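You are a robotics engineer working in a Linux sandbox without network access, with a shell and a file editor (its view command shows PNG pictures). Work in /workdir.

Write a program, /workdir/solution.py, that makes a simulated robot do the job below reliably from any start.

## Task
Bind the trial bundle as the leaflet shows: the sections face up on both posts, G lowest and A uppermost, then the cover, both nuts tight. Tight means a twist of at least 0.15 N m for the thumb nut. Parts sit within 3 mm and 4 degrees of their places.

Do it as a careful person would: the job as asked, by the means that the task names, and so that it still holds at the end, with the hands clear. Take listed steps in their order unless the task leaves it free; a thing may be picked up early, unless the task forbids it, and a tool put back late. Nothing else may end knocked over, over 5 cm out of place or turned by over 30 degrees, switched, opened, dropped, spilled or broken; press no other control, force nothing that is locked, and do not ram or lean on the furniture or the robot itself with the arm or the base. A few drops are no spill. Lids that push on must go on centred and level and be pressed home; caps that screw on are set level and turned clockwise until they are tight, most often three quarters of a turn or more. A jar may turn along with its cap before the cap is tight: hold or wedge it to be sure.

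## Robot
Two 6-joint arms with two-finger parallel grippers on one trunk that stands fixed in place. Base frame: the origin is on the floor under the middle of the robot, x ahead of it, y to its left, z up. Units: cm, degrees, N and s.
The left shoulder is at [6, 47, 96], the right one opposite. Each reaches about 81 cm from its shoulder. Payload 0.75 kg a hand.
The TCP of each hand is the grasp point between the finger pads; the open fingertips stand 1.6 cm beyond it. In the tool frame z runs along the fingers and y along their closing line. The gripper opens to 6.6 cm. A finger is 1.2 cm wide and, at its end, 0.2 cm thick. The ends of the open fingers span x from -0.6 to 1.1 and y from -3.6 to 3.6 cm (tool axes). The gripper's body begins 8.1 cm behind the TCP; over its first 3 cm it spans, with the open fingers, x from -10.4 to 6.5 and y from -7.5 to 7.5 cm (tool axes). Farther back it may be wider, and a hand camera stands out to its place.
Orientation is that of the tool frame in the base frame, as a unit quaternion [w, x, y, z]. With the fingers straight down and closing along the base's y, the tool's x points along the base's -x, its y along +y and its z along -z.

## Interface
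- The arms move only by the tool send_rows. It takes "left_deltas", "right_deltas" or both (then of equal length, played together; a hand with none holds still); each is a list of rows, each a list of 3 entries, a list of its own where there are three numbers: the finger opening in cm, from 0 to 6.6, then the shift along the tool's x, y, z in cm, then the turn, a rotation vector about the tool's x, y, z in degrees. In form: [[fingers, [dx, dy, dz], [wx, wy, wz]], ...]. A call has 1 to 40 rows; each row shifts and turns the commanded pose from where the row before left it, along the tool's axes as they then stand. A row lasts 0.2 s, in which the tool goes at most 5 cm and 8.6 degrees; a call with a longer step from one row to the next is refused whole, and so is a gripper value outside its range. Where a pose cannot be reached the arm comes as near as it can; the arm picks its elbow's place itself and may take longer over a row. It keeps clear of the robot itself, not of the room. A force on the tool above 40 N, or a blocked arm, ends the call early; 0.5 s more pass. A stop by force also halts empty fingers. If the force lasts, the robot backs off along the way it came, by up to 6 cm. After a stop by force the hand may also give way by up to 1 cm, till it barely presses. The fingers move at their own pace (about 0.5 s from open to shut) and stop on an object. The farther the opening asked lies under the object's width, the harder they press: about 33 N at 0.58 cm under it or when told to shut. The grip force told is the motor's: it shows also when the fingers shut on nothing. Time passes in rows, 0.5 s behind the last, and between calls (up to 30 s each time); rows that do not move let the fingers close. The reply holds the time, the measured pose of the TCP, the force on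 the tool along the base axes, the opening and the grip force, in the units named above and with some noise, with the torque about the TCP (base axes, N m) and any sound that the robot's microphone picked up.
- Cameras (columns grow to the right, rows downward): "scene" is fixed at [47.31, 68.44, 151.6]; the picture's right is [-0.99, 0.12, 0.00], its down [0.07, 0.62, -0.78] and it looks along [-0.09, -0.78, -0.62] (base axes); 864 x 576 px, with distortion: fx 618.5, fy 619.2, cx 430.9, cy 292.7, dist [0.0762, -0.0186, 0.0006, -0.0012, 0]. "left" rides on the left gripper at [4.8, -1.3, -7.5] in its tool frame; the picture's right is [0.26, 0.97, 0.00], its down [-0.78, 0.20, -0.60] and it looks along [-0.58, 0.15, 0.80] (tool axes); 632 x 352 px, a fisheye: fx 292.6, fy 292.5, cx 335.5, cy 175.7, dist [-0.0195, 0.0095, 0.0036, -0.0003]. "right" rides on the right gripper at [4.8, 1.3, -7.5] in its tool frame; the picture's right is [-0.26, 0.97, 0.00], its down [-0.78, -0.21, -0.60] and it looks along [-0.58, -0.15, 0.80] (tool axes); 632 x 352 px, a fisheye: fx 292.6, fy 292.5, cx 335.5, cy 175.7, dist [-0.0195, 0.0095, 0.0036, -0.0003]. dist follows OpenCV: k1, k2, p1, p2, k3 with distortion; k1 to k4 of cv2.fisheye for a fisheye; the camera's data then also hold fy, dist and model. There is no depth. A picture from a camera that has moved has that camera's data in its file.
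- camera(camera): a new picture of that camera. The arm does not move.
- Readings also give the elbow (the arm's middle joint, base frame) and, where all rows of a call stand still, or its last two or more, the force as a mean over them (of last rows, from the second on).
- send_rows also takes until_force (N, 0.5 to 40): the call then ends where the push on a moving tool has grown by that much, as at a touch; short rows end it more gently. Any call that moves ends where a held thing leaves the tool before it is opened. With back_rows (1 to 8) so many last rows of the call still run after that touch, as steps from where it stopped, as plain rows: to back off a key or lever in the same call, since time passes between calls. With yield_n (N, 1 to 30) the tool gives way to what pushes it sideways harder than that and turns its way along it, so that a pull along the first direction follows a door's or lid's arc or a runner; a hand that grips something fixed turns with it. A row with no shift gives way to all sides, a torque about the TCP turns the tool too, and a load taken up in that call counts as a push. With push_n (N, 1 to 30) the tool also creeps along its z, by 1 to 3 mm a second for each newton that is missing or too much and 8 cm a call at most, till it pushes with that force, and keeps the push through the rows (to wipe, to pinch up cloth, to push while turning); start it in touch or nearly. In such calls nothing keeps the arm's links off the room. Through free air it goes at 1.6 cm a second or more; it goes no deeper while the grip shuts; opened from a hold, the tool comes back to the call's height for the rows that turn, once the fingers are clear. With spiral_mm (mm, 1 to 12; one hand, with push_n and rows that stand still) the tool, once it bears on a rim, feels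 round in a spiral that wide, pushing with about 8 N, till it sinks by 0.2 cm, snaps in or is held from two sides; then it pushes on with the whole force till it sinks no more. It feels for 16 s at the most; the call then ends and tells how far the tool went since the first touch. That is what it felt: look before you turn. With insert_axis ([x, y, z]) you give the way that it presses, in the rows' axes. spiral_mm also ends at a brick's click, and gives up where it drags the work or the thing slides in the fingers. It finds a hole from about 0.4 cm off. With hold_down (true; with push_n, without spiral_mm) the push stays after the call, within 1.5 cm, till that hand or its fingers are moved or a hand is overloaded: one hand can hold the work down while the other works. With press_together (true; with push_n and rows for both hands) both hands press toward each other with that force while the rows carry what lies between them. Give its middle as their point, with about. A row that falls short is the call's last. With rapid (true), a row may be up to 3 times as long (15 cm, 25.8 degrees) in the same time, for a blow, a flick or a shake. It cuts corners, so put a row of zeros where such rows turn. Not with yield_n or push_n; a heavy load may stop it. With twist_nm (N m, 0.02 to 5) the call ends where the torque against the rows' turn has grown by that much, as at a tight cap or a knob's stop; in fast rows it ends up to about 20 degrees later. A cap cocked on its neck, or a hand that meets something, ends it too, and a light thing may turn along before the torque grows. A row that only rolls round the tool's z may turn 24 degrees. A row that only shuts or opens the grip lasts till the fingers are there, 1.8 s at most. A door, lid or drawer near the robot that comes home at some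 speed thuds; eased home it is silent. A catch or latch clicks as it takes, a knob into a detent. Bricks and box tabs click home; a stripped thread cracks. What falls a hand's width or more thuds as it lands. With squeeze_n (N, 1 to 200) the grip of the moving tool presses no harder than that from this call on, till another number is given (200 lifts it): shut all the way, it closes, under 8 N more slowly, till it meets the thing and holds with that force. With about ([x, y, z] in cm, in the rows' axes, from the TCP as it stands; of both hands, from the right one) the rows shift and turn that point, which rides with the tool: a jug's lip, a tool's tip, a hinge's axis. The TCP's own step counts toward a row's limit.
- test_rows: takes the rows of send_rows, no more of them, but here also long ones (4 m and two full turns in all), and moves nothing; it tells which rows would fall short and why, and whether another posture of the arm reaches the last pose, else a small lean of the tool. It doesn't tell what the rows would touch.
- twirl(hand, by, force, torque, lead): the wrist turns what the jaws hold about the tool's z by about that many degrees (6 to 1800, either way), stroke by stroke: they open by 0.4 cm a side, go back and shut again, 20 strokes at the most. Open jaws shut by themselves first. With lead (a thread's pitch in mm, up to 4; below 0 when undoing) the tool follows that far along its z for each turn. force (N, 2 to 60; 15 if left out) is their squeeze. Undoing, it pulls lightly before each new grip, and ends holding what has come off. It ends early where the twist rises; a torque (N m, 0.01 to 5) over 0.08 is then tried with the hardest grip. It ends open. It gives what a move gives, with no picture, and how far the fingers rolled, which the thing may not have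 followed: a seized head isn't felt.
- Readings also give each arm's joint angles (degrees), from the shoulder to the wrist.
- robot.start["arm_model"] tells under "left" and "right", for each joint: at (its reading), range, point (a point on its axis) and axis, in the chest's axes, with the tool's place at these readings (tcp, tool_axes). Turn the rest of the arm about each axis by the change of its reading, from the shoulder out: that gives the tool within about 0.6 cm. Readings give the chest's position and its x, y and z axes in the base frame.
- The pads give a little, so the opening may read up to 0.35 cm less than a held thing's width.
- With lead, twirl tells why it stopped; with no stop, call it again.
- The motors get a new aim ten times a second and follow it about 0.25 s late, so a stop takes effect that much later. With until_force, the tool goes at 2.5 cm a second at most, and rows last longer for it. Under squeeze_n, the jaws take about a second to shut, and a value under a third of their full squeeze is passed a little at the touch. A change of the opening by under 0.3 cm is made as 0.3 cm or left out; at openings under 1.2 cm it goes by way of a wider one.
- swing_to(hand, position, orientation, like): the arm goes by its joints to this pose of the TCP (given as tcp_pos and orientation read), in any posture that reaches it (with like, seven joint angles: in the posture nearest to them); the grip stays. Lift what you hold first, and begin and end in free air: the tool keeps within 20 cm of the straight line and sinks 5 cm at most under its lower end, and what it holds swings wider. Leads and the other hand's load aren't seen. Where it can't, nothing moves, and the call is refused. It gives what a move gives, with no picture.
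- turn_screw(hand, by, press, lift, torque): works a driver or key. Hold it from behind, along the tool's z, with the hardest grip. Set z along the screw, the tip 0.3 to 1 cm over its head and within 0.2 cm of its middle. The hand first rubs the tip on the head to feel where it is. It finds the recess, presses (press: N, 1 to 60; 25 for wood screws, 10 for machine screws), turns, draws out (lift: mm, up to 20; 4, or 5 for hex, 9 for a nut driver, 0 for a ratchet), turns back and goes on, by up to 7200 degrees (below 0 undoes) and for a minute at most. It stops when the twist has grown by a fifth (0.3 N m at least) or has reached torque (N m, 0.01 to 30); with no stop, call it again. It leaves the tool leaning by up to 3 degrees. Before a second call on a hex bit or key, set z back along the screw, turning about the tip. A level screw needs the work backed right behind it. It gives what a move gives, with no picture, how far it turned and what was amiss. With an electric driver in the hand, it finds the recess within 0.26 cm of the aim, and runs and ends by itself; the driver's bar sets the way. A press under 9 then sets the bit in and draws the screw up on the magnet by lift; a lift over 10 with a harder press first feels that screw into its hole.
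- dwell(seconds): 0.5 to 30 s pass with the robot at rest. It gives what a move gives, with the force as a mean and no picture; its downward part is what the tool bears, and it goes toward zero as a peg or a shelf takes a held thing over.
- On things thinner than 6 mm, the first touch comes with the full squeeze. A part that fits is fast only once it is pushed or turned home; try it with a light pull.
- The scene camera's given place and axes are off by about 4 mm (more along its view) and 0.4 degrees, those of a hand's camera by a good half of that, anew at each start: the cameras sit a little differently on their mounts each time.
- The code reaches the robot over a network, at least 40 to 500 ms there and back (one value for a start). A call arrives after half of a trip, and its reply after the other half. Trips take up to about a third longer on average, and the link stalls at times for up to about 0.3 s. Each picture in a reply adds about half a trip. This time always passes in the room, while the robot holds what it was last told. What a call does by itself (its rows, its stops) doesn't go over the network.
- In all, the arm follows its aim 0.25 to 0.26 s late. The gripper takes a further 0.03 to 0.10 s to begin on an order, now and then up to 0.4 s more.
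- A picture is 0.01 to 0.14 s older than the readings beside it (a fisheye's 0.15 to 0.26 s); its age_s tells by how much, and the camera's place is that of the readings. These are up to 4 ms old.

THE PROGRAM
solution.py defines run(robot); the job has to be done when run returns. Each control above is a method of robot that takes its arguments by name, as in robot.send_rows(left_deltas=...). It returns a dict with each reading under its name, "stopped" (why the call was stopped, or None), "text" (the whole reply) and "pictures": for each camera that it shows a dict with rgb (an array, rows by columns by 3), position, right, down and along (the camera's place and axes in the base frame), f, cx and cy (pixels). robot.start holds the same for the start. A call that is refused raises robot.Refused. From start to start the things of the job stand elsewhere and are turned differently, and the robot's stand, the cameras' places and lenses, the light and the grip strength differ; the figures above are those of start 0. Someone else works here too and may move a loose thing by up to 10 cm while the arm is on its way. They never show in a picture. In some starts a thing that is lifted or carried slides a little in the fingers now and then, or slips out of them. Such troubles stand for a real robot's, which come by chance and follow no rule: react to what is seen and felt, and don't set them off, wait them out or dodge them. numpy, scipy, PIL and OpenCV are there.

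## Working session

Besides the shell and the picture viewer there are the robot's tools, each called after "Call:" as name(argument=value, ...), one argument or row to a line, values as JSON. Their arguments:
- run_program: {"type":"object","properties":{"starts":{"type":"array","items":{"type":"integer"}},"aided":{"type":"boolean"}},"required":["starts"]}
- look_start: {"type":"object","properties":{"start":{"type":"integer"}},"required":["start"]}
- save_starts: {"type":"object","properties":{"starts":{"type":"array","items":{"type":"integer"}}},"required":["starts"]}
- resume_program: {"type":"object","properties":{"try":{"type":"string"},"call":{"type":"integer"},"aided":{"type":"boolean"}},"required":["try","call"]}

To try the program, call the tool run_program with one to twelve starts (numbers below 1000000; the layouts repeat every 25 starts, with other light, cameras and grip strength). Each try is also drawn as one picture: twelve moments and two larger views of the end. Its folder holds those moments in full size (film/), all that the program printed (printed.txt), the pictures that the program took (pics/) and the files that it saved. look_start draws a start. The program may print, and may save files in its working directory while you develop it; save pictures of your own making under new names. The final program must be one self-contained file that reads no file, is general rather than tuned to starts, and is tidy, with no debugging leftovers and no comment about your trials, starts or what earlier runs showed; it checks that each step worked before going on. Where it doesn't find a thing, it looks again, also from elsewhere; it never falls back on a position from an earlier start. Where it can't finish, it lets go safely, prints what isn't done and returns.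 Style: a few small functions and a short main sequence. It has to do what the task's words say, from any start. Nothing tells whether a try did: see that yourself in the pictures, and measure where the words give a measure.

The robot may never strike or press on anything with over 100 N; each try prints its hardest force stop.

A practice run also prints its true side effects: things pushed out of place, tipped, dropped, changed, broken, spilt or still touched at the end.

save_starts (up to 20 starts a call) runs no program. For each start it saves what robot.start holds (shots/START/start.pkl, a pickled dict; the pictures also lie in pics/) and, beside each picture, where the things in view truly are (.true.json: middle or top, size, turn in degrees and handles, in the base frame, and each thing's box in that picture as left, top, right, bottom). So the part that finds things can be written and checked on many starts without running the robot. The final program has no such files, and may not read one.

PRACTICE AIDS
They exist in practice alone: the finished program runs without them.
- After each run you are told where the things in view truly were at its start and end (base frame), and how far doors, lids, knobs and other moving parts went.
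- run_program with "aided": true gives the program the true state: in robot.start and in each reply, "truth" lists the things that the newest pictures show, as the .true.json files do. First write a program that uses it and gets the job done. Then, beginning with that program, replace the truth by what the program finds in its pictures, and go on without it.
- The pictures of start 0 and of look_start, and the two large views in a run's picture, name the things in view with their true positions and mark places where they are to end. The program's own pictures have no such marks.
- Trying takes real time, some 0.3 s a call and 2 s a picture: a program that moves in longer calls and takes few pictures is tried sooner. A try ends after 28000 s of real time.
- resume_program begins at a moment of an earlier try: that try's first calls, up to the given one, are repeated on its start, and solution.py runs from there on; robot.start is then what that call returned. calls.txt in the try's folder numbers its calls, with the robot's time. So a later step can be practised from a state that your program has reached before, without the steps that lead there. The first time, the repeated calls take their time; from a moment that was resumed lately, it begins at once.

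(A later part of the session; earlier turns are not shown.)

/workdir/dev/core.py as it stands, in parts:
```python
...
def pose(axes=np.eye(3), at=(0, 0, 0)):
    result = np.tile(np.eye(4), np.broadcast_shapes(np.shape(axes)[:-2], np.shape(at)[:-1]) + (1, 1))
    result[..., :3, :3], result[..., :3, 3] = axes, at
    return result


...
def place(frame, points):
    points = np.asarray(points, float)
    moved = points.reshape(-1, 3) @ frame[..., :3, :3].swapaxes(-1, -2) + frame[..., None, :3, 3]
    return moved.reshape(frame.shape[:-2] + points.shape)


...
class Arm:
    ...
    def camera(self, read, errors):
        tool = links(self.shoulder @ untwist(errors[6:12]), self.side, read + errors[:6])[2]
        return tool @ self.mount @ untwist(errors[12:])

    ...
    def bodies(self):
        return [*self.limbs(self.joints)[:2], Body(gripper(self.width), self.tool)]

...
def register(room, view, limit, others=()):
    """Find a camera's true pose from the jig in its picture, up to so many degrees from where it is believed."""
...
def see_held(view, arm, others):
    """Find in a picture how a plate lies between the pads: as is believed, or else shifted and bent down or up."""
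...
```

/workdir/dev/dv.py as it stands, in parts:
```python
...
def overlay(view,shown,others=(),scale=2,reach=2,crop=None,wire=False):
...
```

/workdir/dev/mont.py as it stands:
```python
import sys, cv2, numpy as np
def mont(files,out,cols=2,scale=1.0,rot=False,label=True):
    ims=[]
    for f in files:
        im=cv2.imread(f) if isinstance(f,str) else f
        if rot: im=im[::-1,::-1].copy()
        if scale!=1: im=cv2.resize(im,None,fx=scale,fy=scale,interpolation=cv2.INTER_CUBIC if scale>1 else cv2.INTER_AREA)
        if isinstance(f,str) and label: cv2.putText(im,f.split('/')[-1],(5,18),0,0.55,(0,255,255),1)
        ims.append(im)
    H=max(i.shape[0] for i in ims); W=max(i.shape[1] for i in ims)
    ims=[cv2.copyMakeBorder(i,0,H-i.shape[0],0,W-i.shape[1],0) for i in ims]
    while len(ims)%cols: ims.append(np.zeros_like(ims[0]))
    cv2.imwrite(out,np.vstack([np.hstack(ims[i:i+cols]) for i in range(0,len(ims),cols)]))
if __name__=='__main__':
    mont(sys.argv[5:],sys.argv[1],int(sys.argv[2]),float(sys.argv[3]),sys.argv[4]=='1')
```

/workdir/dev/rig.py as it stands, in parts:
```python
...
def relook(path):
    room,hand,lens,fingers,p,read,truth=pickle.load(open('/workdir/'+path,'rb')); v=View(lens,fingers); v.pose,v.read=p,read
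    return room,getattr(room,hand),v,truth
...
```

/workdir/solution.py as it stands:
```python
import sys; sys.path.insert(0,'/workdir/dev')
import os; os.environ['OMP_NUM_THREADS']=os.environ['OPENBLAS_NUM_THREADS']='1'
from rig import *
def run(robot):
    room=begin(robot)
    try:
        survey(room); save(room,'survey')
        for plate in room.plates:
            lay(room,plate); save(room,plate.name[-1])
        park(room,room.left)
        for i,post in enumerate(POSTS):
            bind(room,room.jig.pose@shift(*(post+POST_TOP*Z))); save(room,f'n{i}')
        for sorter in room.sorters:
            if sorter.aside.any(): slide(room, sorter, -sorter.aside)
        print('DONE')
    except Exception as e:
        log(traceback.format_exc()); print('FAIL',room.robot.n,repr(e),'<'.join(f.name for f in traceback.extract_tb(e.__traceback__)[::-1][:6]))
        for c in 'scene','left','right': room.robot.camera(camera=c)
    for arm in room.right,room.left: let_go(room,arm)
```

Call:
run_program(
  starts=[601,604,628,630,631,632,637,639,640,642,643,649],
  aided=true,
)

```text
start 601: the program ran to its end; ended at 1741 s after 958 calls; force stops 0; side effects: none; picture: runs/057_start601/film.png
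truly, at the start (base frame, cm): costs section middle [40.8, 3.5, 83.5], turned -153.0 degrees; exhibits section middle [44.3, -49.7, 83.5], turned -18.0 degrees; letters section middle [35.9, 13.3, 83.5], turned -153.0 degrees; reports section middle [40.9, -60.2, 83.5], turned -18.0 degrees; statements section middle [43.3, -1.4, 83.5], turned -153.0 degrees; orders section middle [42.6, -55.0, 83.5], turned -18.0 degrees; pleadings section middle [38.4, 8.4, 83.5], turned -153.0 degrees; front cover middle [39.2, -65.5, 83.1], turned -18.0 degrees; thumb nut middle [38.7, -16.4, 74.6], turned -33.0 degrees; thumb nut middle [37.8, -30.5, 74.6], turned -178.0 degrees; paper sorter middle [39.6, 5.9, 76.5], turned -63.0 degrees; back board middle [48.5, -25.0, 82.7], turned -90.0 degrees
truly, at the end (base frame, cm): costs section middle [47.9, -24.9, 80.5], turned -90.0 degrees; exhibits section middle [47.9, -25.0, 81.0], turned -90.0 degrees; letters section middle [47.9, -24.9, 81.6], turned -90.0 degrees; reports section middle [47.9, -24.9, 82.2], turned -90.0 degrees; statements section middle [47.9, -25.0, 82.8], turned -90.0 degrees; orders section middle [47.9, -24.9, 83.4], turned -90.0 degrees; pleadings section middle [47.8, -24.8, 83.8], turned -90.0 degrees; front cover middle [48.6, -24.9, 84.2], turned -90.0 degrees; thumb nut middle [54.8, -28.9, 84.9], turned -107.0 degrees; thumb nut middle [54.0, -21.8, 85.3], turned 124.0 degrees
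FAIL 949 Unfinished('a nut is not found') find_nut<pick_nut<bind<run

start 604: the program ran to its end; ended at 1788 s after 859 calls; force stops 0; side effects: none; picture: runs/057_start604/film.png
truly, at the start (base frame, cm): costs section middle [44.4, 4.7, 83.5], turned -145.0 degrees; exhibits section middle [52.2, -45.3, 83.5], turned -35.0 degrees; letters section middle [38.1, 13.7, 83.5], turned -145.0 degrees; reports section middle [45.9, -54.3, 83.5], turned -35.0 degrees; statements section middle [47.6, 0.2, 83.5], turned -145.0 degrees; orders section middle [49.1, -49.8, 83.5], turned -35.0 degrees; pleadings section middle [41.3, 9.2, 83.5], turned -145.0 degrees; front cover middle [42.7, -58.8, 83.1], turned -35.0 degrees; thumb nut middle [31.6, -11.5, 74.6], turned -71.0 degrees; thumb nut middle [29.5, -24.7, 74.6], turned 165.0 degrees; paper sorter middle [47.5, -52.0, 76.5], turned -125.0 degrees; paper sorter middle [42.8, 7.0, 76.5], turned -55.0 degrees
truly, at the end (base frame, cm): costs section middle [42.8, -20.1, 80.5], turned -89.0 degrees; exhibits section middle [42.7, -20.0, 81.0], turned -90.0 degrees; letters section middle [42.8, -20.0, 81.5], turned -89.0 degrees; reports section middle [42.7, -20.0, 82.2], turned -89.0 degrees; statements section middle [42.8, -19.9, 82.8], turned -90.0 degrees; orders section middle [42.8, -20.1, 83.4], turned -89.0 degrees; pleadings section middle [42.7, -20.1, 83.8], turned -89.0 degrees; front cover middle [43.5, -20.0, 84.2], turned -90.0 degrees; thumb nut middle [49.6, -16.0, 84.9], turned 153.0 degrees; thumb nut middle [49.7, -24.0, 84.9], turned 139.0 degrees
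  STOP 329 send_rows stopped in row 11 (right hand): the force on the tool changed by as mu
DONE

start 628: the program ran to its end; ended at 1910 s after 885 calls; force stops 0; side effects: none; picture: runs/057_start628/film.png
truly, at the start (base frame, cm): costs section middle [48.0, 15.0, 83.5], turned 158.0 degrees; exhibits section middle [38.7, -34.0, 83.5], turned 30.0 degrees; letters section middle [52.1, 25.2, 83.5], turned 158.0 degrees; reports section middle [44.2, -43.5, 83.5], turned 30.0 degrees; statements section middle [46.0, 9.9, 83.5], turned 158.0 degrees; orders section middle [41.4, -38.8, 83.5], turned 30.0 degrees; pleadings section middle [50.1, 20.1, 83.5], turned 158.0 degrees; front cover middle [47.0, -48.3, 83.1], turned 30.0 degrees; thumb nut middle [31.6, -20.9, 74.6], turned 79.0 degrees; thumb nut middle [45.0, -0.3, 74.6], turned 115.0 degrees; paper sorter middle [49.0, 17.5, 76.5], turned -112.0 degrees; back board middle [48.5, -15.0, 82.7], turned -90.0 degrees
truly, at the end (base frame, cm): costs section middle [47.7, -15.0, 80.5], turned -90.0 degrees; exhibits section middle [47.8, -15.0, 80.9], turned -90.0 degrees; letters section middle [47.8, -14.9, 81.5], turned -91.0 degrees; reports section middle [47.8, -15.0, 82.2], turned -90.0 degrees; statements section middle [47.7, -14.9, 82.8], turned -90.0 degrees; orders section middle [47.7, -15.1, 83.4], turned -90.0 degrees; pleadings section middle [47.7, -15.0, 83.8], turned -90.0 degrees; front cover middle [48.5, -15.0, 84.2], turned -90.0 degrees; thumb nut middle [54.6, -19.0, 84.9], turned -112.0 degrees; thumb nut middle [54.7, -11.0, 84.9], turned 28.0 degrees
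  STOP 346 send_rows stopped in row 10 (right hand): the force on the tool changed by as mu
DONE

start 630: the program ran to its end; ended at 680 s after 370 calls; force stops 0; side effects: none; picture: runs/057_start630/film.png
truly, at the start (base frame, cm): costs section middle [43.3, 4.8, 83.5], turned -157.0 degrees; exhibits section middle [35.0, -49.9, 83.5], turned 34.0 degrees; letters section middle [39.0, 14.9, 83.5], turned -157.0 degrees; reports section middle [41.1, -59.1, 83.5], turned 34.0 degrees; statements section middle [45.4, -0.3, 83.5], turned -157.0 degrees; orders section middle [38.0, -54.5, 83.5], turned 34.0 degrees; pleadings section middle [41.2, 9.8, 83.5], turned -157.0 degrees; front cover middle [44.1, -63.7, 83.1], turned 34.0 degrees; thumb nut middle [32.2, -13.3, 74.6], turned 69.0 degrees; thumb nut middle [37.5, -38.7, 74.6], turned 156.0 degrees; back board middle [48.5, -25.0, 82.7], turned -90.0 degrees; paper sorter middle [42.2, 7.3, 76.5], turned -67.0 degrees; leaflet middle [73.2, -27.9, 87.3], turned -74.0 degrees; paper sorter middle [39.6, -56.8, 76.5], turned -56.0 degrees
truly, at the end (base frame, cm): costs section middle [47.9, -25.2, 80.5], turned -89.0 degrees; exhibits section middle [47.8, -25.2, 81.0], turned -89.0 degrees; letters section middle [47.8, -25.2, 81.6], turned -90.0 degrees; reports section middle [47.8, -25.2, 82.2], turned -90.0 degrees; statements section middle [47.8, -25.2, 82.8], turned -90.0 degrees; orders section middle [29.6, -42.5, 75.1], turned 33.0 degrees; pleadings section middle [41.2, 9.8, 83.5], turned -157.0 degrees; front cover middle [44.1, -63.7, 83.1], turned 34.0 degrees; thumb nut middle [32.2, -13.3, 74.6], turned 69.0 degrees
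  STOP 339 send_rows stopped in row 4 (right hand): the held thing left the tool; the comma
FAIL 361 Unfinished('a sorter is no longer in sight') refind<take_out<lay<run

start 631: the program ran to its end; ended at 1469 s after 793 calls; force stops 0; side effects: none; picture: runs/057_start631/film.png
truly, at the start (base frame, cm): costs section middle [40.3, 3.9, 83.5], turned -149.0 degrees; exhibits section middle [51.3, -43.1, 83.5], turned -2.0 degrees; letters section middle [34.6, 13.3, 83.5], turned -149.0 degrees; reports section middle [51.1, -54.1, 83.5], turned -2.0 degrees; statements section middle [43.2, -0.8, 83.5], turned -149.0 degrees; orders section middle [51.2, -48.6, 83.5], turned -2.0 degrees; pleadings section middle [37.5, 8.6, 83.5], turned -149.0 degrees; front cover middle [50.9, -59.6, 83.1], turned -2.0 degrees; thumb nut middle [38.1, -23.7, 74.6], turned 37.0 degrees; thumb nut middle [37.6, -36.0, 74.6], turned 97.0 degrees; back board middle [48.5, -25.0, 82.7], turned -90.0 degrees; paper sorter middle [38.9, 6.2, 76.5], turned -59.0 degrees; paper sorter middle [51.1, -51.4, 76.5], turned -92.0 degrees
truly, at the end (base frame, cm): costs section middle [47.9, -25.0, 80.5], turned -89.0 degrees; exhibits section middle [47.9, -25.0, 81.0], turned -89.0 degrees; letters section middle [47.9, -24.9, 81.5], turned -90.0 degrees; reports section middle [47.9, -24.9, 82.2], turned -90.0 degrees; statements section middle [47.9, -24.9, 82.8], turned -90.0 degrees; orders section middle [47.9, -25.0, 83.4], turned -90.0 degrees; pleadings section middle [47.9, -24.9, 83.8], turned -90.0 degrees; front cover middle [48.7, -24.9, 84.2], turned -90.0 degrees; thumb nut middle [54.8, -28.9, 84.9], turned 12.0 degrees; thumb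 nut middle [54.8, -20.9, 84.9], turned 15.0 degrees
DONE

start 632: the program ran to its end; ended at 1442 s after 841 calls; force stops 0; side effects: none; picture: runs/057_start632/film.png
truly, at the start (base frame, cm): costs section middle [47.7, 2.5, 83.5], turned 167.0 degrees; exhibits section middle [41.5, -47.7, 83.5], turned -15.0 degrees; letters section middle [50.2, 13.2, 83.5], turned 167.0 degrees; reports section middle [38.7, -58.3, 83.5], turned -15.0 degrees; statements section middle [46.5, -2.9, 83.5], turned 167.0 degrees; orders section middle [40.1, -53.0, 83.5], turned -15.0 degrees; pleadings section middle [48.9, 7.8, 83.5], turned 167.0 degrees; front cover middle [37.3, -63.7, 83.1], turned -15.0 degrees; thumb nut middle [34.0, -39.5, 74.6], turned 163.0 degrees; thumb nut middle [40.5, -40.2, 74.6], turned 117.0 degrees; back board middle [43.5, -25.0, 82.7], turned -90.0 degrees; leaflet middle [65.7, -30.5, 87.3], turned -84.0 degrees; paper sorter middle [39.4, -55.7, 76.5], turned -105.0 degrees
truly, at the end (base frame, cm): costs section middle [42.8, -25.0, 80.5], turned -90.0 degrees; exhibits section middle [42.8, -25.1, 81.0], turned -89.0 degrees; letters section middle [42.8, -25.1, 81.6], turned -90.0 degrees; reports section middle [42.8, -25.0, 82.2], turned -90.0 degrees; statements section middle [42.9, -25.1, 82.8], turned -90.0 degrees; orders section middle [42.8, -25.1, 83.4], turned -90.0 degrees; pleadings section middle [42.9, -25.1, 83.8], turned -89.0 degrees; front cover middle [40.9, -29.3, 84.2], turned -72.0 degrees; thumb nut middle [34.0, -39.5, 74.6], turned 163.0 degrees; thumb nut middle [40.5, -40.2, 74.6], turned 117.0 degrees
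  STOP 281 send_rows stopped in row 5 (right hand): the held thing left the tool; the comma
  STOP 520 send_rows stopped in row 11 (right hand): the force on the tool changed by as mu
  STOP 748 send_rows stopped in row 9 (right hand): the force on the tool changed by as muc
FAIL 828 Unfinished('cover is not in the right hand') holes<thread<lay<run
  STOP 832 send_rows stopped in row 6 (right hand): the force on the tool changed by as muc

start 637: the program ran to its end; ended at 1577 s after 802 calls; force stops 0; side effects: none; picture: runs/057_start637/film.png
truly, at the start (base frame, cm): costs section middle [43.0, 12.0, 83.5], turned -180.0 degrees; exhibits section middle [35.1, -39.5, 83.5], turned 25.0 degrees; letters section middle [43.0, 23.0, 83.5], turned -180.0 degrees; reports section middle [39.7, -49.5, 83.5], turned 25.0 degrees; statements section middle [43.1, 6.5, 83.5], turned -180.0 degrees; orders section middle [37.4, -44.5, 83.5], turned 25.0 degrees; pleadings section middle [43.0, 17.5, 83.5], turned -180.0 degrees; front cover middle [42.0, -54.5, 83.1], turned 25.0 degrees; thumb nut middle [26.7, -26.8, 74.6], turned 46.0 degrees; thumb nut middle [18.3, -4.2, 74.6], turned -104.0 degrees; back board middle [38.5, -15.0, 82.7], turned -90.0 degrees; paper sorter middle [43.0, 14.8, 76.5], turned -90.0 degrees; leaflet middle [69.0, -15.8, 87.3], turned -85.0 degrees; paper sorter middle [38.6, -47.0, 76.5], turned -65.0 degrees
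truly, at the end (base frame, cm): costs section middle [37.8, -14.9, 80.5], turned -90.0 degrees; exhibits section middle [37.8, -14.9, 81.0], turned -90.0 degrees; letters section middle [37.8, -14.8, 81.5], turned -90.0 degrees; reports section middle [37.9, -14.8, 82.2], turned -90.0 degrees; statements section middle [37.8, -14.9, 82.8], turned -90.0 degrees; orders section middle [37.9, -14.9, 83.4], turned -90.0 degrees; pleadings section middle [37.9, -14.9, 83.8], turned -89.0 degrees; front cover middle [38.6, -14.9, 84.2], turned -90.0 degrees; thumb nut middle [44.8, -10.9, 84.9], turned -52.0 degrees; thumb nut middle [44.8, -18.9, 84.9], turned 17.0 degrees
DONE

start 639: the program ran to its end; ended at 1464 s after 797 calls; force stops 0; side effects: none; picture: runs/057_start639/film.png
truly, at the start (base frame, cm): costs section middle [43.0, 7.1, 83.5], turned 147.0 degrees; exhibits section middle [41.6, -40.7, 83.5], turned -20.0 degrees; letters section middle [49.0, 16.3, 83.5], turned 147.0 degrees; reports section middle [37.9, -51.1, 83.5], turned -20.0 degrees; statements section middle [39.9, 2.5, 83.5], turned 147.0 degrees; orders section middle [39.7, -45.9, 83.5], turned -20.0 degrees; pleadings section middle [46.0, 11.7, 83.5], turned 147.0 degrees; front cover middle [36.1, -56.3, 83.1], turned -20.0 degrees; thumb nut middle [34.3, -15.5, 74.6], turned -54.0 degrees; thumb nut middle [28.9, -22.8, 74.6], turned 153.0 degrees; back board middle [43.5, -20.0, 82.7], turned -90.0 degrees; paper sorter middle [44.5, 9.4, 76.5], turned -123.0 degrees; leaflet middle [73.7, -23.8, 87.3], turned -85.0 degrees
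truly, at the end (base frame, cm): costs section middle [42.9, -20.0, 80.5], turned -90.0 degrees; exhibits section middle [42.8, -20.1, 81.0], turned -90.0 degrees; letters section middle [42.9, -19.9, 81.5], turned -91.0 degrees; reports section middle [42.8, -20.1, 82.2], turned -90.0 degrees; statements section middle [42.9, -20.1, 82.8], turned -90.0 degrees; orders section middle [42.9, -20.1, 83.4], turned -90.0 degrees; pleadings section middle [42.9, -20.1, 83.8], turned -90.0 degrees; front cover middle [43.6, -20.1, 84.2], turned -90.0 degrees; thumb nut middle [49.8, -24.1, 84.9], turned -153.0 degrees; thumb nut middle [49.8, -16.1, 84.9], turned 72.0 degrees
DONE

start 640: the program ran to its end; ended at 1791 s after 931 calls; force stops 0; side effects: none; picture: runs/057_start640/film.png
truly, at the start (base frame, cm): costs section middle [47.6, 12.5, 83.5], turned -152.0 degrees; exhibits section middle [44.9, -35.4, 83.5], turned -5.0 degrees; letters section middle [42.4, 22.2, 83.5], turned -152.0 degrees; reports section middle [44.0, -46.4, 83.5], turned -5.0 degrees; statements section middle [50.2, 7.7, 83.5], turned -152.0 degrees; orders section middle [44.4, -40.9, 83.5], turned -5.0 degrees; pleadings section middle [45.0, 17.3, 83.5], turned -152.0 degrees; front cover middle [43.5, -51.9, 83.1], turned -5.0 degrees; thumb nut middle [29.0, -18.4, 74.6], turned -76.0 degrees; thumb nut middle [33.4, -2.5, 74.6], turned -19.0 degrees; paper sorter middle [44.2, -43.7, 76.5], turned -95.0 degrees; paper sorter middle [46.3, 14.9, 76.5], turned -62.0 degrees; back board middle [43.5, -15.0, 82.7], turned -90.0 degrees
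truly, at the end (base frame, cm): costs section middle [42.9, -15.0, 80.5], turned -90.0 degrees; exhibits section middle [42.9, -14.9, 81.0], turned -89.0 degrees; letters section middle [42.9, -14.9, 81.5], turned -90.0 degrees; reports section middle [42.9, -14.9, 82.2], turned -90.0 degrees; statements section middle [42.9, -14.9, 82.8], turned -90.0 degrees; orders section middle [42.9, -14.8, 83.4], turned -90.0 degrees; pleadings section middle [42.9, -14.8, 83.8], turned -90.0 degrees; front cover middle [43.6, -14.7, 84.2], turned -91.0 degrees; thumb nut middle [49.8, -10.9, 84.9], turned -147.0 degrees; thumb nut middle [49.8, -18.9, 84.9], turned 149.0 degrees
  STOP 124 send_rows stopped in row 5 (right hand): the held thing left the tool; the comma
  STOP 727 send_rows stopped in row 4 (right hand): the held thing left the tool; the comma
  STOP 777 send_rows stopped in row 4 (right hand): the held thing left the tool; the comma
DONE

start 642: the program ran to its end; ended at 1697 s after 933 calls; force stops 0; side effects: none; picture: runs/057_start642/film.png
truly, at the start (base frame, cm): costs section middle [39.0, 6.1, 83.5], turned 158.0 degrees; exhibits section middle [49.0, -42.0, 83.5], turned -30.0 degrees; letters section middle [43.3, 16.2, 83.5], turned 158.0 degrees; reports section middle [43.5, -51.5, 83.5], turned -30.0 degrees; statements section middle [36.9, 1.0, 83.5], turned 158.0 degrees; orders section middle [46.2, -46.8, 83.5], turned -30.0 degrees; pleadings section middle [41.1, 11.2, 83.5], turned 158.0 degrees; front cover middle [40.8, -56.3, 83.1], turned -30.0 degrees; thumb nut middle [28.3, -17.5, 74.6], turned 178.0 degrees; thumb nut middle [31.8, -23.1, 74.6], turned -36.0 degrees; back board middle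 [43.5, -20.0, 82.7], turned -90.0 degrees; paper sorter middle [40.1, 8.6, 76.5], turned -112.0 degrees
truly, at the end (base frame, cm): costs section middle [42.8, -20.0, 80.5], turned -90.0 degrees; exhibits section middle [42.8, -20.0, 81.0], turned -90.0 degrees; letters section middle [42.8, -20.1, 81.5], turned -90.0 degrees; reports section middle [42.8, -20.0, 82.2], turned -90.0 degrees; statements section middle [42.8, -20.1, 82.8], turned -90.0 degrees; orders section middle [42.8, -20.0, 83.4], turned -90.0 degrees; pleadings section middle [42.7, -20.0, 83.8], turned -90.0 degrees; front cover middle [43.6, -20.0, 84.2], turned -90.0 degrees; thumb nut middle [49.7, -24.1, 84.9], turned 143.0 degrees; thumb nut middle [49.7, -16.1, 84.9], turned -110.0 degrees
DONE

start 643: the program ran to its end; ended at 1887 s after 1022 calls; force stops 0; side effects: none; picture: runs/057_start643/film.png
truly, at the start (base frame, cm): costs section middle [36.7, 11.3, 83.5], turned 179.0 degrees; exhibits section middle [47.3, -35.1, 83.5], turned -32.0 degrees; letters section middle [36.9, 22.3, 83.5], turned 179.0 degrees; reports section middle [41.5, -44.4, 83.5], turned -32.0 degrees; statements section middle [36.7, 5.8, 83.5], turned 179.0 degrees; orders section middle [44.4, -39.7, 83.5], turned -32.0 degrees; pleadings section middle [36.8, 16.8, 83.5], turned 179.0 degrees; front cover middle [38.6, -49.1, 83.1], turned -32.0 degrees; thumb nut middle [45.1, 0.8, 74.6], turned 108.0 degrees; thumb nut middle [31.3, -3.2, 74.6], turned 147.0 degrees; paper sorter middle [36.8, 14.0, 76.5], turned -91.0 degrees; back board middle [48.5, -15.0, 82.7], turned -90.0 degrees
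truly, at the end (base frame, cm): costs section middle [47.8, -14.8, 80.5], turned -90.0 degrees; exhibits section middle [47.8, -14.9, 80.9], turned -90.0 degrees; letters section middle [47.8, -14.8, 81.5], turned -90.0 degrees; reports section middle [47.9, -14.9, 82.2], turned -90.0 degrees; statements section middle [47.8, -14.9, 82.8], turned -90.0 degrees; orders section middle [47.9, -14.9, 83.4], turned -91.0 degrees; pleadings section middle [47.9, -14.9, 83.8], turned -91.0 degrees; front cover middle [48.6, -14.9, 84.2], turned -90.0 degrees; thumb nut middle [54.8, -10.9, 84.9], turned 112.0 degrees; thumb nut middle [54.7, -18.9, 84.9], turned -119.0 degrees
  STOP 788 send_rows stopped in row 7 (right hand): the held thing left the tool; the comma
DONE

start 649: the program ran to its end; ended at 1517 s after 796 calls; force stops 0; side effects: none; picture: runs/057_start649/film.png
truly, at the start (base frame, cm): costs section middle [45.5, 5.8, 83.5], turned 169.0 degrees; exhibits section middle [50.3, -44.5, 83.5], turned -33.0 degrees; letters section middle [47.7, 16.6, 83.5], turned 169.0 degrees; reports section middle [44.3, -53.8, 83.5], turned -33.0 degrees; statements section middle [44.4, 0.4, 83.5], turned 169.0 degrees; orders section middle [47.3, -49.2, 83.5], turned -33.0 degrees; pleadings section middle [46.6, 11.2, 83.5], turned 169.0 degrees; front cover middle [41.3, -58.4, 83.1], turned -33.0 degrees; thumb nut middle [22.5, -33.6, 74.6], turned 172.0 degrees; thumb nut middle [23.6, -29.0, 74.6], turned -52.0 degrees; back board middle [43.5, -20.0, 82.7], turned -90.0 degrees; paper sorter middle [46.0, 8.5, 76.5], turned -101.0 degrees; leaflet middle [73.5, -19.9, 87.3], turned -82.0 degrees; paper sorter middle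 [45.8, -51.5, 76.5], turned -123.0 degrees
truly, at the end (base frame, cm): costs section middle [42.7, -20.0, 80.5], turned -90.0 degrees; exhibits section middle [42.7, -20.1, 80.9], turned -90.0 degrees; letters section middle [42.7, -20.1, 81.5], turned -90.0 degrees; reports section middle [42.7, -20.1, 82.2], turned -90.0 degrees; statements section middle [42.7, -20.1, 82.8], turned -90.0 degrees; orders section middle [42.7, -20.1, 83.4], turned -90.0 degrees; pleadings section middle [42.7, -20.0, 83.8], turned -90.0 degrees; front cover middle [43.4, -20.0, 84.2], turned -90.0 degrees; thumb nut middle [49.6, -24.0, 84.9], turned -54.0 degrees; thumb nut middle [49.6, -16.0, 84.9], turned 57.0 degrees
DONE
```

```bash
cd /workdir; cp keep/final_053.py solution.py; cat src/70_plates.py
```

```text
# ---------------------------------------------------------------- the sections and the cover

FLAT = pose(np.array([Y, Z, X]).T)  # the tool on a plate: fingers toward the holes, pads on its faces
LET_GO = 2.  # the fingers open this much wider than a plate to leave it
APPROACH = shift(z=[[0], [-2], [-4.5]])
HOVER = shift(-6.5, 0, 4)  # over a standing plate and before its face, which the hand's camera then sees


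def on_posts(room, plate, height):
    """A plate's pose with its holes on the posts' axes, so far over their tips. It slopes down to the holes: more
    once they are on, and more where the wrist has to stay over the robot's stand."""
    least = np.interp(room.jig.pose[0, 3], (45, 50), (7, 3))
    pitch = np.interp(height, (-1.2, -.4), (min(9.4, 4 + 2.6 / plate.thickness), least))
    middle = shift(z=plate.thickness / 2)
    return room.jig.pose @ shift(z=POST_TOP + height) @ middle @ turn(y=pitch) @ middle


def depth(room):
    """How far a plate's holes are taken down the posts before it is let go."""
    return max(-1.7, room.height + .3 - POST_TOP)


def way_out(room, plate, tools):
    """For each grasp: two poses by which the opened fingers, as a ramp, let the tab edge down and leave it."""
    slope = tools[:, 1, 2] / tools[:, 0, 2]
    rim = shift(plate.front, tools[:, 1, 3] - slope * (tools[:, 0, 3] - plate.front), room.height + 2)
    under = shift(.3 - .8 * abs(slope), 0, (plate.thickness + LET_GO) / 2)
    ramp = turn(z=np.degrees(np.arctan(slope))) @ turn(y=40) @ under
    return room.jig.pose @ rim @ ramp @ FLAT @ turn(z=180 * (tools[:, 2, 1] < 0)) @ shift(z=[[0], [-6]])


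def grasps(room, plate):
    """Poses of the tool on the plate's tab edge, and for each what it costs the right arm to lay the plate by it."""
    offset, slant, flip = (cases := grid(spread(9, 1.5), spread(60, 10), (0, 180)))[abs(cases @ [4, 1, 0]) <= 50].T
    tools = shift(plate.front + 1.3, offset, -plate.thickness / 2) @ turn(z=slant) @ FLAT @ turn(z=flip)
    poses = np.r_[[on_posts(room, plate, height) @ tools for height in (3, depth(room))], way_out(room, plate, tools)]
    joints = room.right.solve(poses)
    clear = gaps(room.right, joints, [room.table, room.stand, *(sorter.hull() for sorter in room.sorters)], 2.7)
    clear = clear.min(-1).reshape(len(poses), -1).min(0)
    body, tips = (distances(place(poses[:2], outline(solids)), [room.bundle()]).min((0, 2))
                  for solids in (LINKS[2], fingers(plate.thickness)))
    costs = (3 * room.right.strain(joints).max(0) + abs(offset) / 3 + np.maximum(abs(slant) / 40, (slant / 36) ** 2)
             + (2.5 - clear).clip(0) - 2 * tips.clip(None, 0))
    return tools, np.where((clear > .7) & (body > 1.3), costs, np.inf)


def extractions(room, arm, plate, tools):
    """For each grasp: the plate's pose once that arm has drawn it out of its sorter, and what that costs."""
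    (aside, swing), part = grid(spread(15, 3), spread(30, 10)).T, np.c_[[.3, .65, 1]]
    rise = 5.5 + part * (12 + 11 * abs(np.sin(np.radians(swing))))
    ways = plate.pose @ shift(-rise, part * aside) @ turn(z=part * swing)
    costs = arm.strain(arm.solve(ways[:, :, None] @ tools)).max(0) + (abs(aside) / 10 + abs(swing) / 15)[:, None]
    joints = arm.solve(plate.pose @ np.array([[np.eye(4)], [shift(-5.5)], [HOVER]]) @ tools)
    others = [other for sorter in room.sorters for other in (sorter, *sorter.plates) if other is not plate]
    clear = gaps(arm, joints[0], [room.table, room.stand, *others], 3.4).min(-1) > .4
    return ways[-1, costs.argmin(0)], np.where(clear, costs.min(0) + arm.strain(joints).max(0), np.inf)


def hands_apart(tool, tools):
    """How far a hand at each of these poses, or on its way there, stays from one that holds at the given pose."""
    return distances(place(tools @ APPROACH, outline(gripper(4))), [Body(gripper(3), tool)])[..., 0].min(0)


def plan_pick(room, plate):
    """Which arm takes the plate out, by which grasp and to where. The left one hands it over to be laid."""
    tools, laying = grasps(room, plate)
    arm, (ends, costs), usable = room.right, extractions(room, room.right, plate, tools), np.isfinite(laying)
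    costs += laying
    if costs.min() > laying.min() + 3:
        left_ends, left_costs = extractions(room, room.left, plate, tools)
        for i in np.flatnonzero(np.isfinite(left_costs)):
            apart = hands_apart(tools[i], tools[usable]) > 2
            left_costs[i] += abs(tools[i, 1, 3]) / 6 + laying[usable][apart].min(initial=np.inf)
        if np.isfinite(left_costs.min()):
            arm, ends, costs = room.left, left_ends, left_costs
    if np.isinf(costs.min()):
        raise Unfinished(f"no arm can bring {plate.name} to the posts")
    return arm, tools[costs.argmin()], ends[costs.argmin()]


def refind(room, sorter):
    """Look at a sorter from the front, wherever it has gone."""
    tried = []
    for _ in range(3):
        if matched(fit_sorter(front_view(room, sorter, 42, tried, 8), sorter, 11), 50):
            return
    raise Unfinished("a sorter is no longer in sight")


def clasp(arm, plate):
    """Shut the fingers on a plate; tell whether they hold one of its thickness."""
    arm.grip(0)
    if -.25 < arm.width - plate.thickness < .15 and arm.width > EMPTY:
        arm.held, arm.in_hand = plate, inv(arm.tool) @ plate.pose
    return arm.held is plate


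def see_standing(view, sorter, plate):
    """Find a plate that has shifted in its slot."""
    others, foot = [sorter, *(other for other in sorter.plates if other is not plate)], plate.pose
    motions = about(foot, (0, -.8), spread(5, .5), spread(1, .5), [0], spread(12, 3), spread(9, 4.5))
    plate.pose = search(view, [plate], motions, others, .4)[0] @ foot
    met = fit(view, [plate], {plate: within(.7, 3)}, others)
    print("standing", plate.name, met[0], twist(inv(foot) @ plate.pose))
    if not matched(met, 40):
        plate.pose = foot
    return matched(met, 40)


def take_out(room, plate):
    """Draw a plate out of its sorter; give the arm that holds it."""
    sorter, shifted = next(sorter for sorter in room.sorters if plate in sorter.plates), False
    for attempt in range(6):
        arm, tool, end = plan_pick(room, plate)
        end = inv(plate.pose) @ end
        before = plate.pose  # dbg
        park(room, room.other(arm))
        arm.grip(6.6)
        travel(room, arm, arm.solve(plate.pose @ HOVER @ tool))
        view = arm.look()
        found = shifted and see_standing(view, sorter, plate)
        if not found:
            met = fit_sorter(view, sorter, 1)
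            print("hover", plate.name, arm.hand, met.ravel(), twist(inv(before) @ plate.pose))
            found = matched(met, 30) or (attempt and met[:, 1].sum() < 60)
        if not found:
            refind(room, sorter)
            shifted = attempt > 0
            continue
        start, shifted = plate.pose, True
        arm.grip(3.4)
        arm.glide(start @ shift(-5.5) @ tool)
        with suppress(Dropped):
            if arm.close_in(start @ tool, 3.3, .3) < 1 and clasp(arm, plate):
                arm.glide(start @ shift(-5.5) @ tool, .35)
                arm.glide(start @ end @ tool, .5)
                sorter.plates.remove(plate)
                return arm
        plate.pose = start
        arm.grip(3.4)
        arm.glide(shift(z=6) @ arm.tool)
    raise Unfinished(f"{plate.name} can't be taken")


def see_held(view, arm, others):
    """Find in a picture how a plate lies between the pads: as is believed, or else shifted and bent down or up."""
    plate, tool, pads, tries = arm.held, arm.tool, place(inv(arm.in_hand), .5 * Z), []
    plate.pose = believed = tool @ arm.in_hand @ shift(z=pads[2] + plate.thickness / 2)
    view.adapt(plate, others)
    for pitch in None, 0, 4, -4, 8, -8:
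        plate.pose = believed
        if pitch is not None:
            motions = about(believed @ shift(*pads), spread(3, .5), spread(3, .5), [0], [0], [pitch], spread(15, 2.5))
            plate.pose = search(view, [plate], motions, others)[0] @ believed
        met = fit(view, [plate], {plate: within((1, 1, .12), (2, 4, 4), pads)}, others)
        tries.append((met[0, 0] + 8 * (pitch is None), met, plate.pose))
        if matched(met, 50, .8):
            break
    _, met, found = max(tries, key=lambda entry: entry[0])
    print("held", plate.name, met[0], twist(inv(tool @ arm.in_hand) @ found), len(tries))
    if matched(met, 50):
        arm.in_hand = inv(tool) @ found
    plate.pose = tool @ arm.in_hand
    return matched(met, 50)


def taking_grasps(room, plate):
    """The few best grasps that the left hand leaves free for the right one, and their costs."""
    tools, costs = grasps(room, plate)
    costs[hands_apart(inv(room.left.in_hand), tools) < 1.3] = np.inf
    best = np.argsort(costs)[:8]
    return tools[best], costs[best]


def meeting(room, plate):
    """A posture of the left arm that offers its plate where the right one can take it."""
    left, right, random = room.left, room.right, np.random.default_rng(0)
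    tools, costs = taking_grasps(room, plate)
    x, y, z, yaw, swing, lean = random.uniform([22, -22, 104, -180, -50, -20], [48, 22, 120, 180, 50, 20], (8000, 6)).T
    poses = shift(x, y, z) @ turn(z=yaw) @ UPRIGHT @ turn(z=swing) @ turn(y=lean) @ shift(-plate.front)
    giving, which = left.solve(poses @ inv(left.in_hand)), random.integers(4, size=len(poses))
    taking = right.solve(poses @ tools[which] @ APPROACH)
    costs = (costs[which] + 2 * left.strain(giving) + right.strain(taking).sum(0) + abs(lean) / 60
             + norm(giving - left.joints, axis=1) / 200 + abs(taking[0, :, 3]) / 300)
    for i in np.argsort(costs)[:min(200, np.isfinite(costs).sum())]:
        giver = left.limbs(giving[i])
        if gaps(left, giving[i], room.obstacles(left)).min() > 2 and gaps(right, taking[:, i], giver, 4).min() > 1.3:
            return giving[i]
    raise Unfinished(f"no place to hand {plate.name} over")


def hand_over(room, plate):
    left, right, tried = room.left, room.right, []
    travel(room, left, meeting(room, plate))
    right.grip(6.6)
    for _ in range(3):
        tried.append(viewpoint(room, right, [plate], 24, tried, screens=left.bodies()))
        travel(room, right, tried[-1])
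        if see_held(right.look(), left, left.bodies()):
            break
    else:
        raise Unfinished(f"{plate.name} is not in the left hand")
    tools, costs = taking_grasps(room, plate)
    joints = right.solve(plate.pose @ tools @ APPROACH)
    clear = gaps(right, joints, left.bodies(), 4).reshape(len(joints), len(tools), -1).min((0, 2)) > .8
    costs = np.where(clear, costs + 2 * right.strain(joints).max(0), np.inf)
    if np.isinf(costs.min()):
        raise Unfinished(f"the right hand can't get at {plate.name}")
    tool = plate.pose @ tools[costs.argmin()]
    right.grip(4)
    travel(room, right, joints[-1, costs.argmin()])
    right.close_in(tool, 3.3)
    if not clasp(right, plate):
        raise Unfinished(f"the right hand missed {plate.name}")
    left.held = None
    left.grip(3)
    left.glide(left.tool @ shift(z=-7))
    left.grip(6.6)
    park(room, left)


def look_again(arm, first):
    """A new picture from a camera that hasn't been moved since the first one was registered."""
    view = arm.look()
    view.pose = first.pose @ inv(arm.camera(first.read, arm.errors)) @ view.pose
    return view


def watch_posts(room, plate, tried):
    """Bring the plate over the posts and the left camera to a new place where it sees both.
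    Give that camera's picture of the jig."""
    left, right = room.left, room.right
    ghost = copy(plate)
    ghost.pose = on_posts(room, plate, 1)
    hand, shown = right.limbs(right.solve(ghost.pose @ inv(right.in_hand))), [ghost, room.posts, room.stack[-1]]
    left.grip(6.6)
    for _ in range(4):
        travel(room, right, right.solve(shift(-4, -6) @ on_posts(room, plate, 16) @ inv(right.in_hand)))
        waiting = [*right.bodies(), plate]
        tried.append(viewpoint(room, left, shown, 16, tried, [ghost, *hand], 4, hand + waiting, cone=53))
        travel(room, left, tried[-1])
        view = left.look()
        if register(room, view, 3, waiting):
            left.calibrate(view)
            travel(room, right, right.solve(shift(-1.5) @ on_posts(room, plate, 2) @ inv(right.in_hand)))
            if see_held(look_again(left, view), right, right.bodies()):
                return view
    raise Unfinished(f"{plate.name} is not seen over the posts")


def thread(room, plate, first):
    """Guide the plate's holes onto the posts by sight, and well down them; tell whether they went on."""
    arm = room.right

    def holes():
        if not any(see_held(look_again(room.left, first), arm, arm.bodies()) for _ in range(3)):
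            raise Unfinished(f"{plate.name} is not in the right hand")
        print("holes", (place(inv(room.jig.pose) @ plate.pose, POSTS - plate.thickness * Z) - POSTS - POST_TOP * Z).ravel())
        return place(inv(room.jig.pose) @ plate.pose, POSTS - plate.thickness * Z) - POSTS - POST_TOP * Z

    def tool_at(height, x=0., y=0.):
        return shift(x, y) @ on_posts(room, plate, height) @ inv(arm.in_hand)

    for sweep in 0, .12, .24:
        for _ in range(3):
            arm.settle(tool_at(.5), .08, point=arm.in_hand[:3, 3])
            if arm.halt or norm(holes()[:, :2], axis=1).max() < .14:
                break
        if arm.halt:
            break
        path = [tool_at(.3 - i / 20, sweep * np.cos(i * np.pi / 4), sweep * np.sin(i * np.pi / 4)) for i in range(17)]
        arm.follow(arm.solve(np.array([*path, tool_at(-1.2)])), .06)
        height = holes()[:, 2].max()
        if height < -.55:
            arm.follow([arm.solve(shift(z=min(0, depth(room) - height)) @ arm.tool)], .06)
            if holes()[:, 2].max() < -.8:
                return True
        sight = first.pose[:3, 3] - place(room.jig.pose, POST_TOP * Z)
        first.pose = shift(*-sight * (height + .1).clip(-.15, .4) / sight[2]) @ first.pose
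    arm.glide(tool_at(3), .2)
    return False


def lies_flat(room, plate, first):
    view, screens = look_again(room.left, first), room.right.bodies()
    plate.pose = rest = room.jig.pose @ shift(z=room.height + plate.thickness)
    view.adapt(plate, screens)
    met = fit(view, [plate], {plate: within((.05, .05, .5), 2)}, screens)
    miss, plate.pose = twist(inv(rest) @ plate.pose), rest
    print("lies", met[0], miss)
    return matched(met, 50) and norm(miss[:2]) < .6 and miss[2] < .4


def press_down(room, spot):
    """Rub and push a plate that hangs on the posts down with the shut fingertips."""
    arm, away = room.right, room.right.joints
    tools = spot @ pinch(*grid(np.arange(0, 360, 15), spread(40, 10)).T)
    tool = tools[np.argmin(effort(arm, arm.solve(tools)) + tools[:, 2, 2] + 9 * (room_around(room, arm, tools) < 1))]
    over = shift(z=POST_TOP + 2 - room.height) @ tool
    travel(room, arm, arm.solve(over))
    arm.grip(0)
    arm.follow(arm.solve(between(arm.tool, shift(z=-.5) @ tool, 4)), .15, until_force=10)
    arm.rub_down(15)
    arm.glide(over)
    travel(room, arm, away)


def leave_flat(room, plate, first):
    """Let the threaded plate down, and see to it that it lies flat."""
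    arm = room.right
    arm.held = None
    for tool, wider in zip(way_out(room, plate, inv(arm.in_hand)[None])[:, 0], (LET_GO, LET_GO + .8)):
        arm.grip(plate.thickness + wider)
        arm.glide(tool, .4)
    spots = [(-.4, 0), (0, -1.5), (0, 1.5), (-1.5, 0)]
    while not lies_flat(room, plate, first):
        if not spots:
            raise Unfinished(f"{plate.name} doesn't lie flat on the posts")
        press_down(room, plate.pose @ shift(*spots.pop(0)))


def lay(room, plate):
    if take_out(room, plate) is room.left:
        hand_over(room, plate)
    tried = []
    while not thread(room, plate, first := watch_posts(room, plate, tried)):
        if len(tried) > 4:
            raise Unfinished(f"{plate.name} doesn't go onto the posts")
    leave_flat(room, plate, first)
    room.stack.append(plate)
```

```bash
cd /workdir && awk '/== A/{f=1} f' runs/057_start632/log.txt | cut -c1-190 | head -120
```

```text
== A at call 754 cpu 51
761 hover cover right [150 155] [-0.25  0.07  0.22  0.19 -0.47  0.42]
767 closed [-0.11 -0.11  0.08]
781 held cover [137 236] [-0.45  0.27 -0.1   0.3  -0.87 -0.61] 6
792 held cover [143 240] [-0.   -0.08  0.14 -0.3  -0.72  0.03] 6
792 holes [-0.02 -0.2   0.71 -0.01 -0.2   0.67] true [ 0.08 -0.5   0.17] yaw 0 tilt 4
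803 held cover [144 241] [-0.01 -0.15  0.09  0.35 -0.32 -0.29] 6
803 holes [ 0.02 -0.1   0.56  0.05 -0.1   0.64] true [ 0.18 -0.51  0.06] yaw -1 tilt 5
806 held cover [130 230] [-0.07 -0.2   0.58 -0.83 -2.96 -0.55] 6
806 holes [ 0.02 -0.22  0.03  0.08 -0.22  0.03] true [ 0.28 -0.4   0.06] yaw 0 tilt 5
817 held cover [127 237] [ 0.16  0.22 -0.14  1.47  0.57  0.77] 6
817 holes [0.34 0.2  0.34 0.26 0.2  0.56] true [ 0.48 -0.2  -0.04] yaw 0 tilt 5
824 held cover [116 237] [-0.01 -0.08  0.11  0.42 -0.41 -0.63] 6
826 held cover [116 237] [-0.   -0.07  0.12  0.4  -0.46 -0.63] 6
828 held cover [118 237] [-0.   -0.06  0.11  0.39 -0.42 -0.63] 6
Traceback (most recent call last):
  File "solution.py", line 9, in run
    lay(room,plate); save(room,plate.name[-1])
    ~~~^^^^^^^^^^^^
  File "/workdir/dev/core.py", line 1295, in lay
    while not thread(room, plate, first := watch_posts(room, plate, tried)):
              ~~~~~~^^^^^^^^^^^^^^^^^^^^^^^^^^^^^^^^^^^^^^^^^^^^^^^^^^^^^^^
  File "/workdir/dev/core.py", line 1236, in thread
    if arm.halt or norm(holes()[:, :2], axis=1).max() < .14:
                        ~~~~~^^
  File "/workdir/dev/core.py", line 1226, in holes
    raise Unfinished(f"{plate.name} is not in the right hand")
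core.Unfinished: cover is not in the right hand

  STOP 832 send_rows stopped in row 6 (right hand): the force on the tool changed by as much as was asked; the commanded pose now lies on the row's line, as far along as the tool got [('cost
```

```bash
cd /workdir && ls runs/057_start632/fit7[6-9]* runs/057_start632/fit8*; python3 dev/mont.py view/a.png 2 0.8 0 runs/057_start632/fit77*_register.jpg runs/057_start632/fit792_see_held.jpg  runs/057_start632/fit806_see_held.jpg runs/057_start632/fit824_see_held.jpg
```

```text
runs/057_start632/fit761_fit_sorter.jpg
runs/057_start632/fit777_register.jpg
runs/057_start632/fit781_see_held.jpg
runs/057_start632/fit792_see_held.jpg
runs/057_start632/fit803_see_held.jpg
runs/057_start632/fit806_see_held.jpg
runs/057_start632/fit817_see_held.jpg
runs/057_start632/fit824_see_held.jpg
runs/057_start632/fit826_see_held.jpg
runs/057_start632/fit828_see_held.jpg
```

View /workdir/view/a.png

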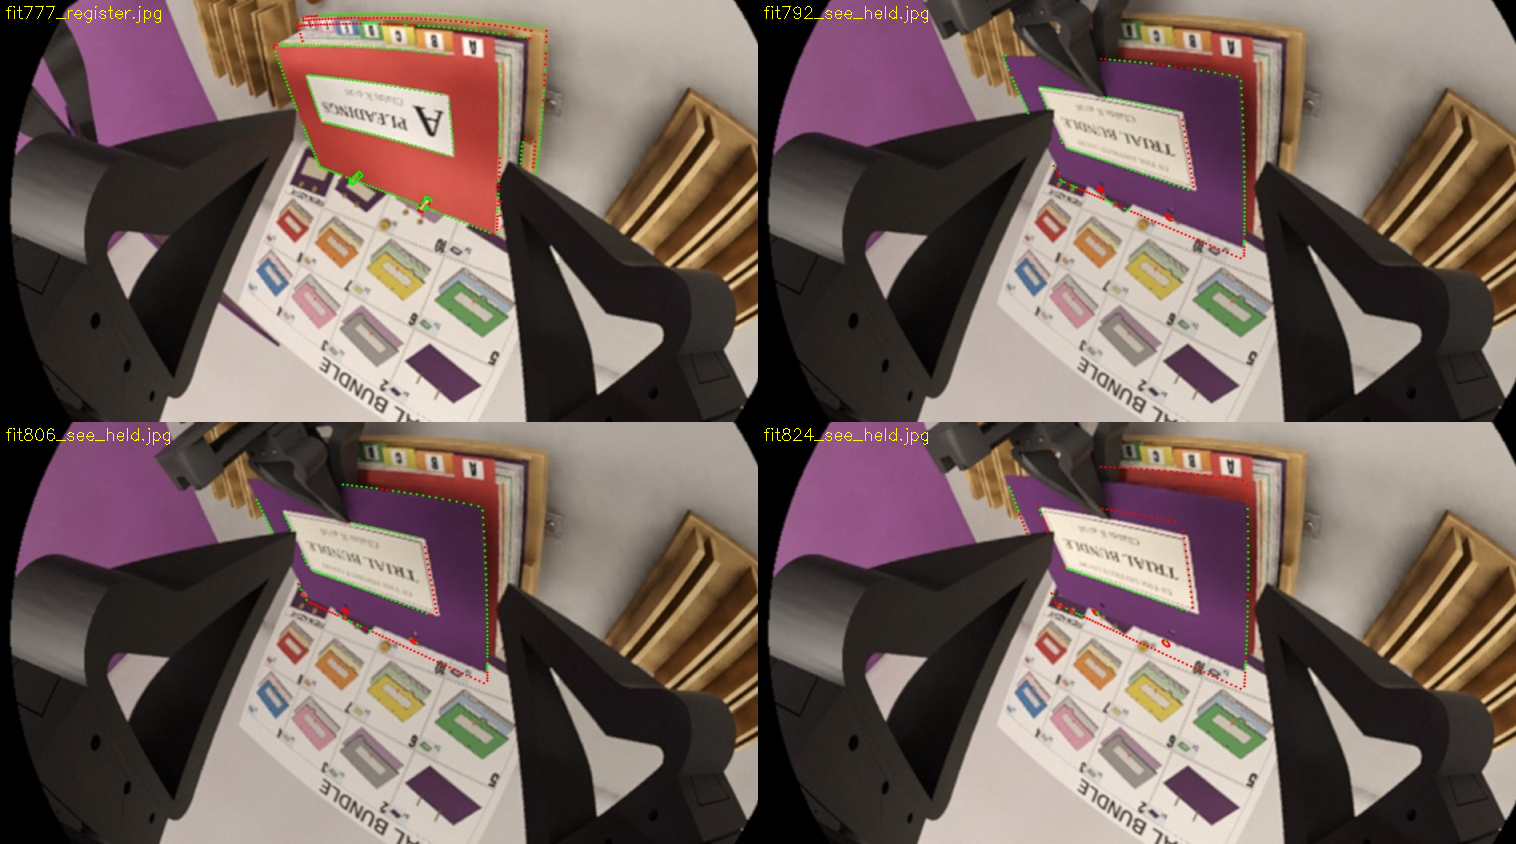

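```bash
cd /workdir && cat > dev/cv1.py <<'EOF'
import os; os.environ['OMP_NUM_THREADS']=os.environ['OPENBLAS_NUM_THREADS']='1'
import sys; sys.path.insert(0,'/workdir/dev')
from rig import *
core.print=print
d='runs/057_start632'
room,arm,first,_=relook(f'{d}/look777.pkl'); 
print(register(room,first,3,[*room.right.bodies(),room.right.held]),first.pose[:3,3],np.sqrt(np.diag(first.scatter)))
I=[overlay(first,[room.jig,room.stack[-1],room.posts],[],scale=3,crop=(place(room.jig.pose,[-6,0,4]),380))]
for n in 792,:
    room,arm,v,T=relook(f'{d}/look{n}.pkl'); v.pose=first.pose@inv(arm.camera(first.read,arm.errors))@v.pose
    see_held(v,room.right,room.right.bodies())
    I.append(overlay(v,[room.right.held,room.jig],room.right.bodies(),scale=3,crop=(place(room.jig.pose,[-6,0,4]),380)))
cv2.imwrite('/workdir/view/a.png',np.hstack(I))
EOF
python3 dev/cv1.py; grep -n "lies\|== " runs/057_start632/log.txt | cut -c1-150
```

```text
True [ 28.81  -6.84 100.64] [0.18 0.17 0.06 0.31 0.32 0.24]
held cover [143 240] [-0.   -0.08  0.14 -0.3  -0.72  0.03] 6
2:== survey at call 45 cpu 11
23:142 lies [183 252] [0.02 0.01 0.06 0.87 1.39 1.14] true [ 0.   0.  -5.1] yaw 0 tilt 0
24:== G at call 142 cpu 17
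32:197 lies [251 259] [-0.03 -0.01 -0.01  0.29  0.55  0.26] true [-0.1  0.  -4.7] yaw 0 tilt 0
33:== F at call 197 cpu 20
41:266 lies [253 273] [ 0.02 -0.02  0.16  0.6   0.09  0.47] true [-0.  -0.1 -4.1] yaw 0 tilt 0
42:== E at call 266 cpu 25
77:447 lies [220 251] [0.05 0.   0.04 0.75 1.04 0.41] true [-0.1  0.  -3.5] yaw 0 tilt 0
78:== D at call 447 cpu 31
87:516 lies [101 267] [-0.05 -0.03  0.77  0.43 -0.59  0.62] true [-0.05 -0.1  -2.89] yaw 0 tilt 7
88:  STOP 520 send_rows stopped in row 11 (right hand): the force on the tool changed by as much as was asked; the commanded pose now lies on the row'
89:526 lies [245 269] [ 0.02 -0.02  0.08  0.2   0.25  0.11] true [-0.   -0.1  -2.95] yaw 0 tilt 0
90:== C at call 526 cpu 37
106:640 lies [251 280] [ 0.03 -0.01 -0.02  0.24  0.01  0.36] true [-0.  -0.1 -2.2] yaw 0 tilt 0
107:== B at call 640 cpu 40
124:744 lies [230 273] [ 0.01 -0.01  0.57  0.18 -1.8   1.25] true [-0.01 -0.08 -1.81] yaw 1 tilt 3
125:  STOP 748 send_rows stopped in row 9 (right hand): the force on the tool changed by as much as was asked; the commanded pose now lies on the row'
128:754 lies [239 269] [ 0.03 -0.01 -0.05  0.21  0.49  1.04] true [-0.    0.02 -1.85] yaw 1 tilt 0
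129:== A at call 754 cpu 51
158:  STOP 832 send_rows stopped in row 6 (right hand): the force on the tool changed by as much as was asked; the commanded pose now lies on the row'
```

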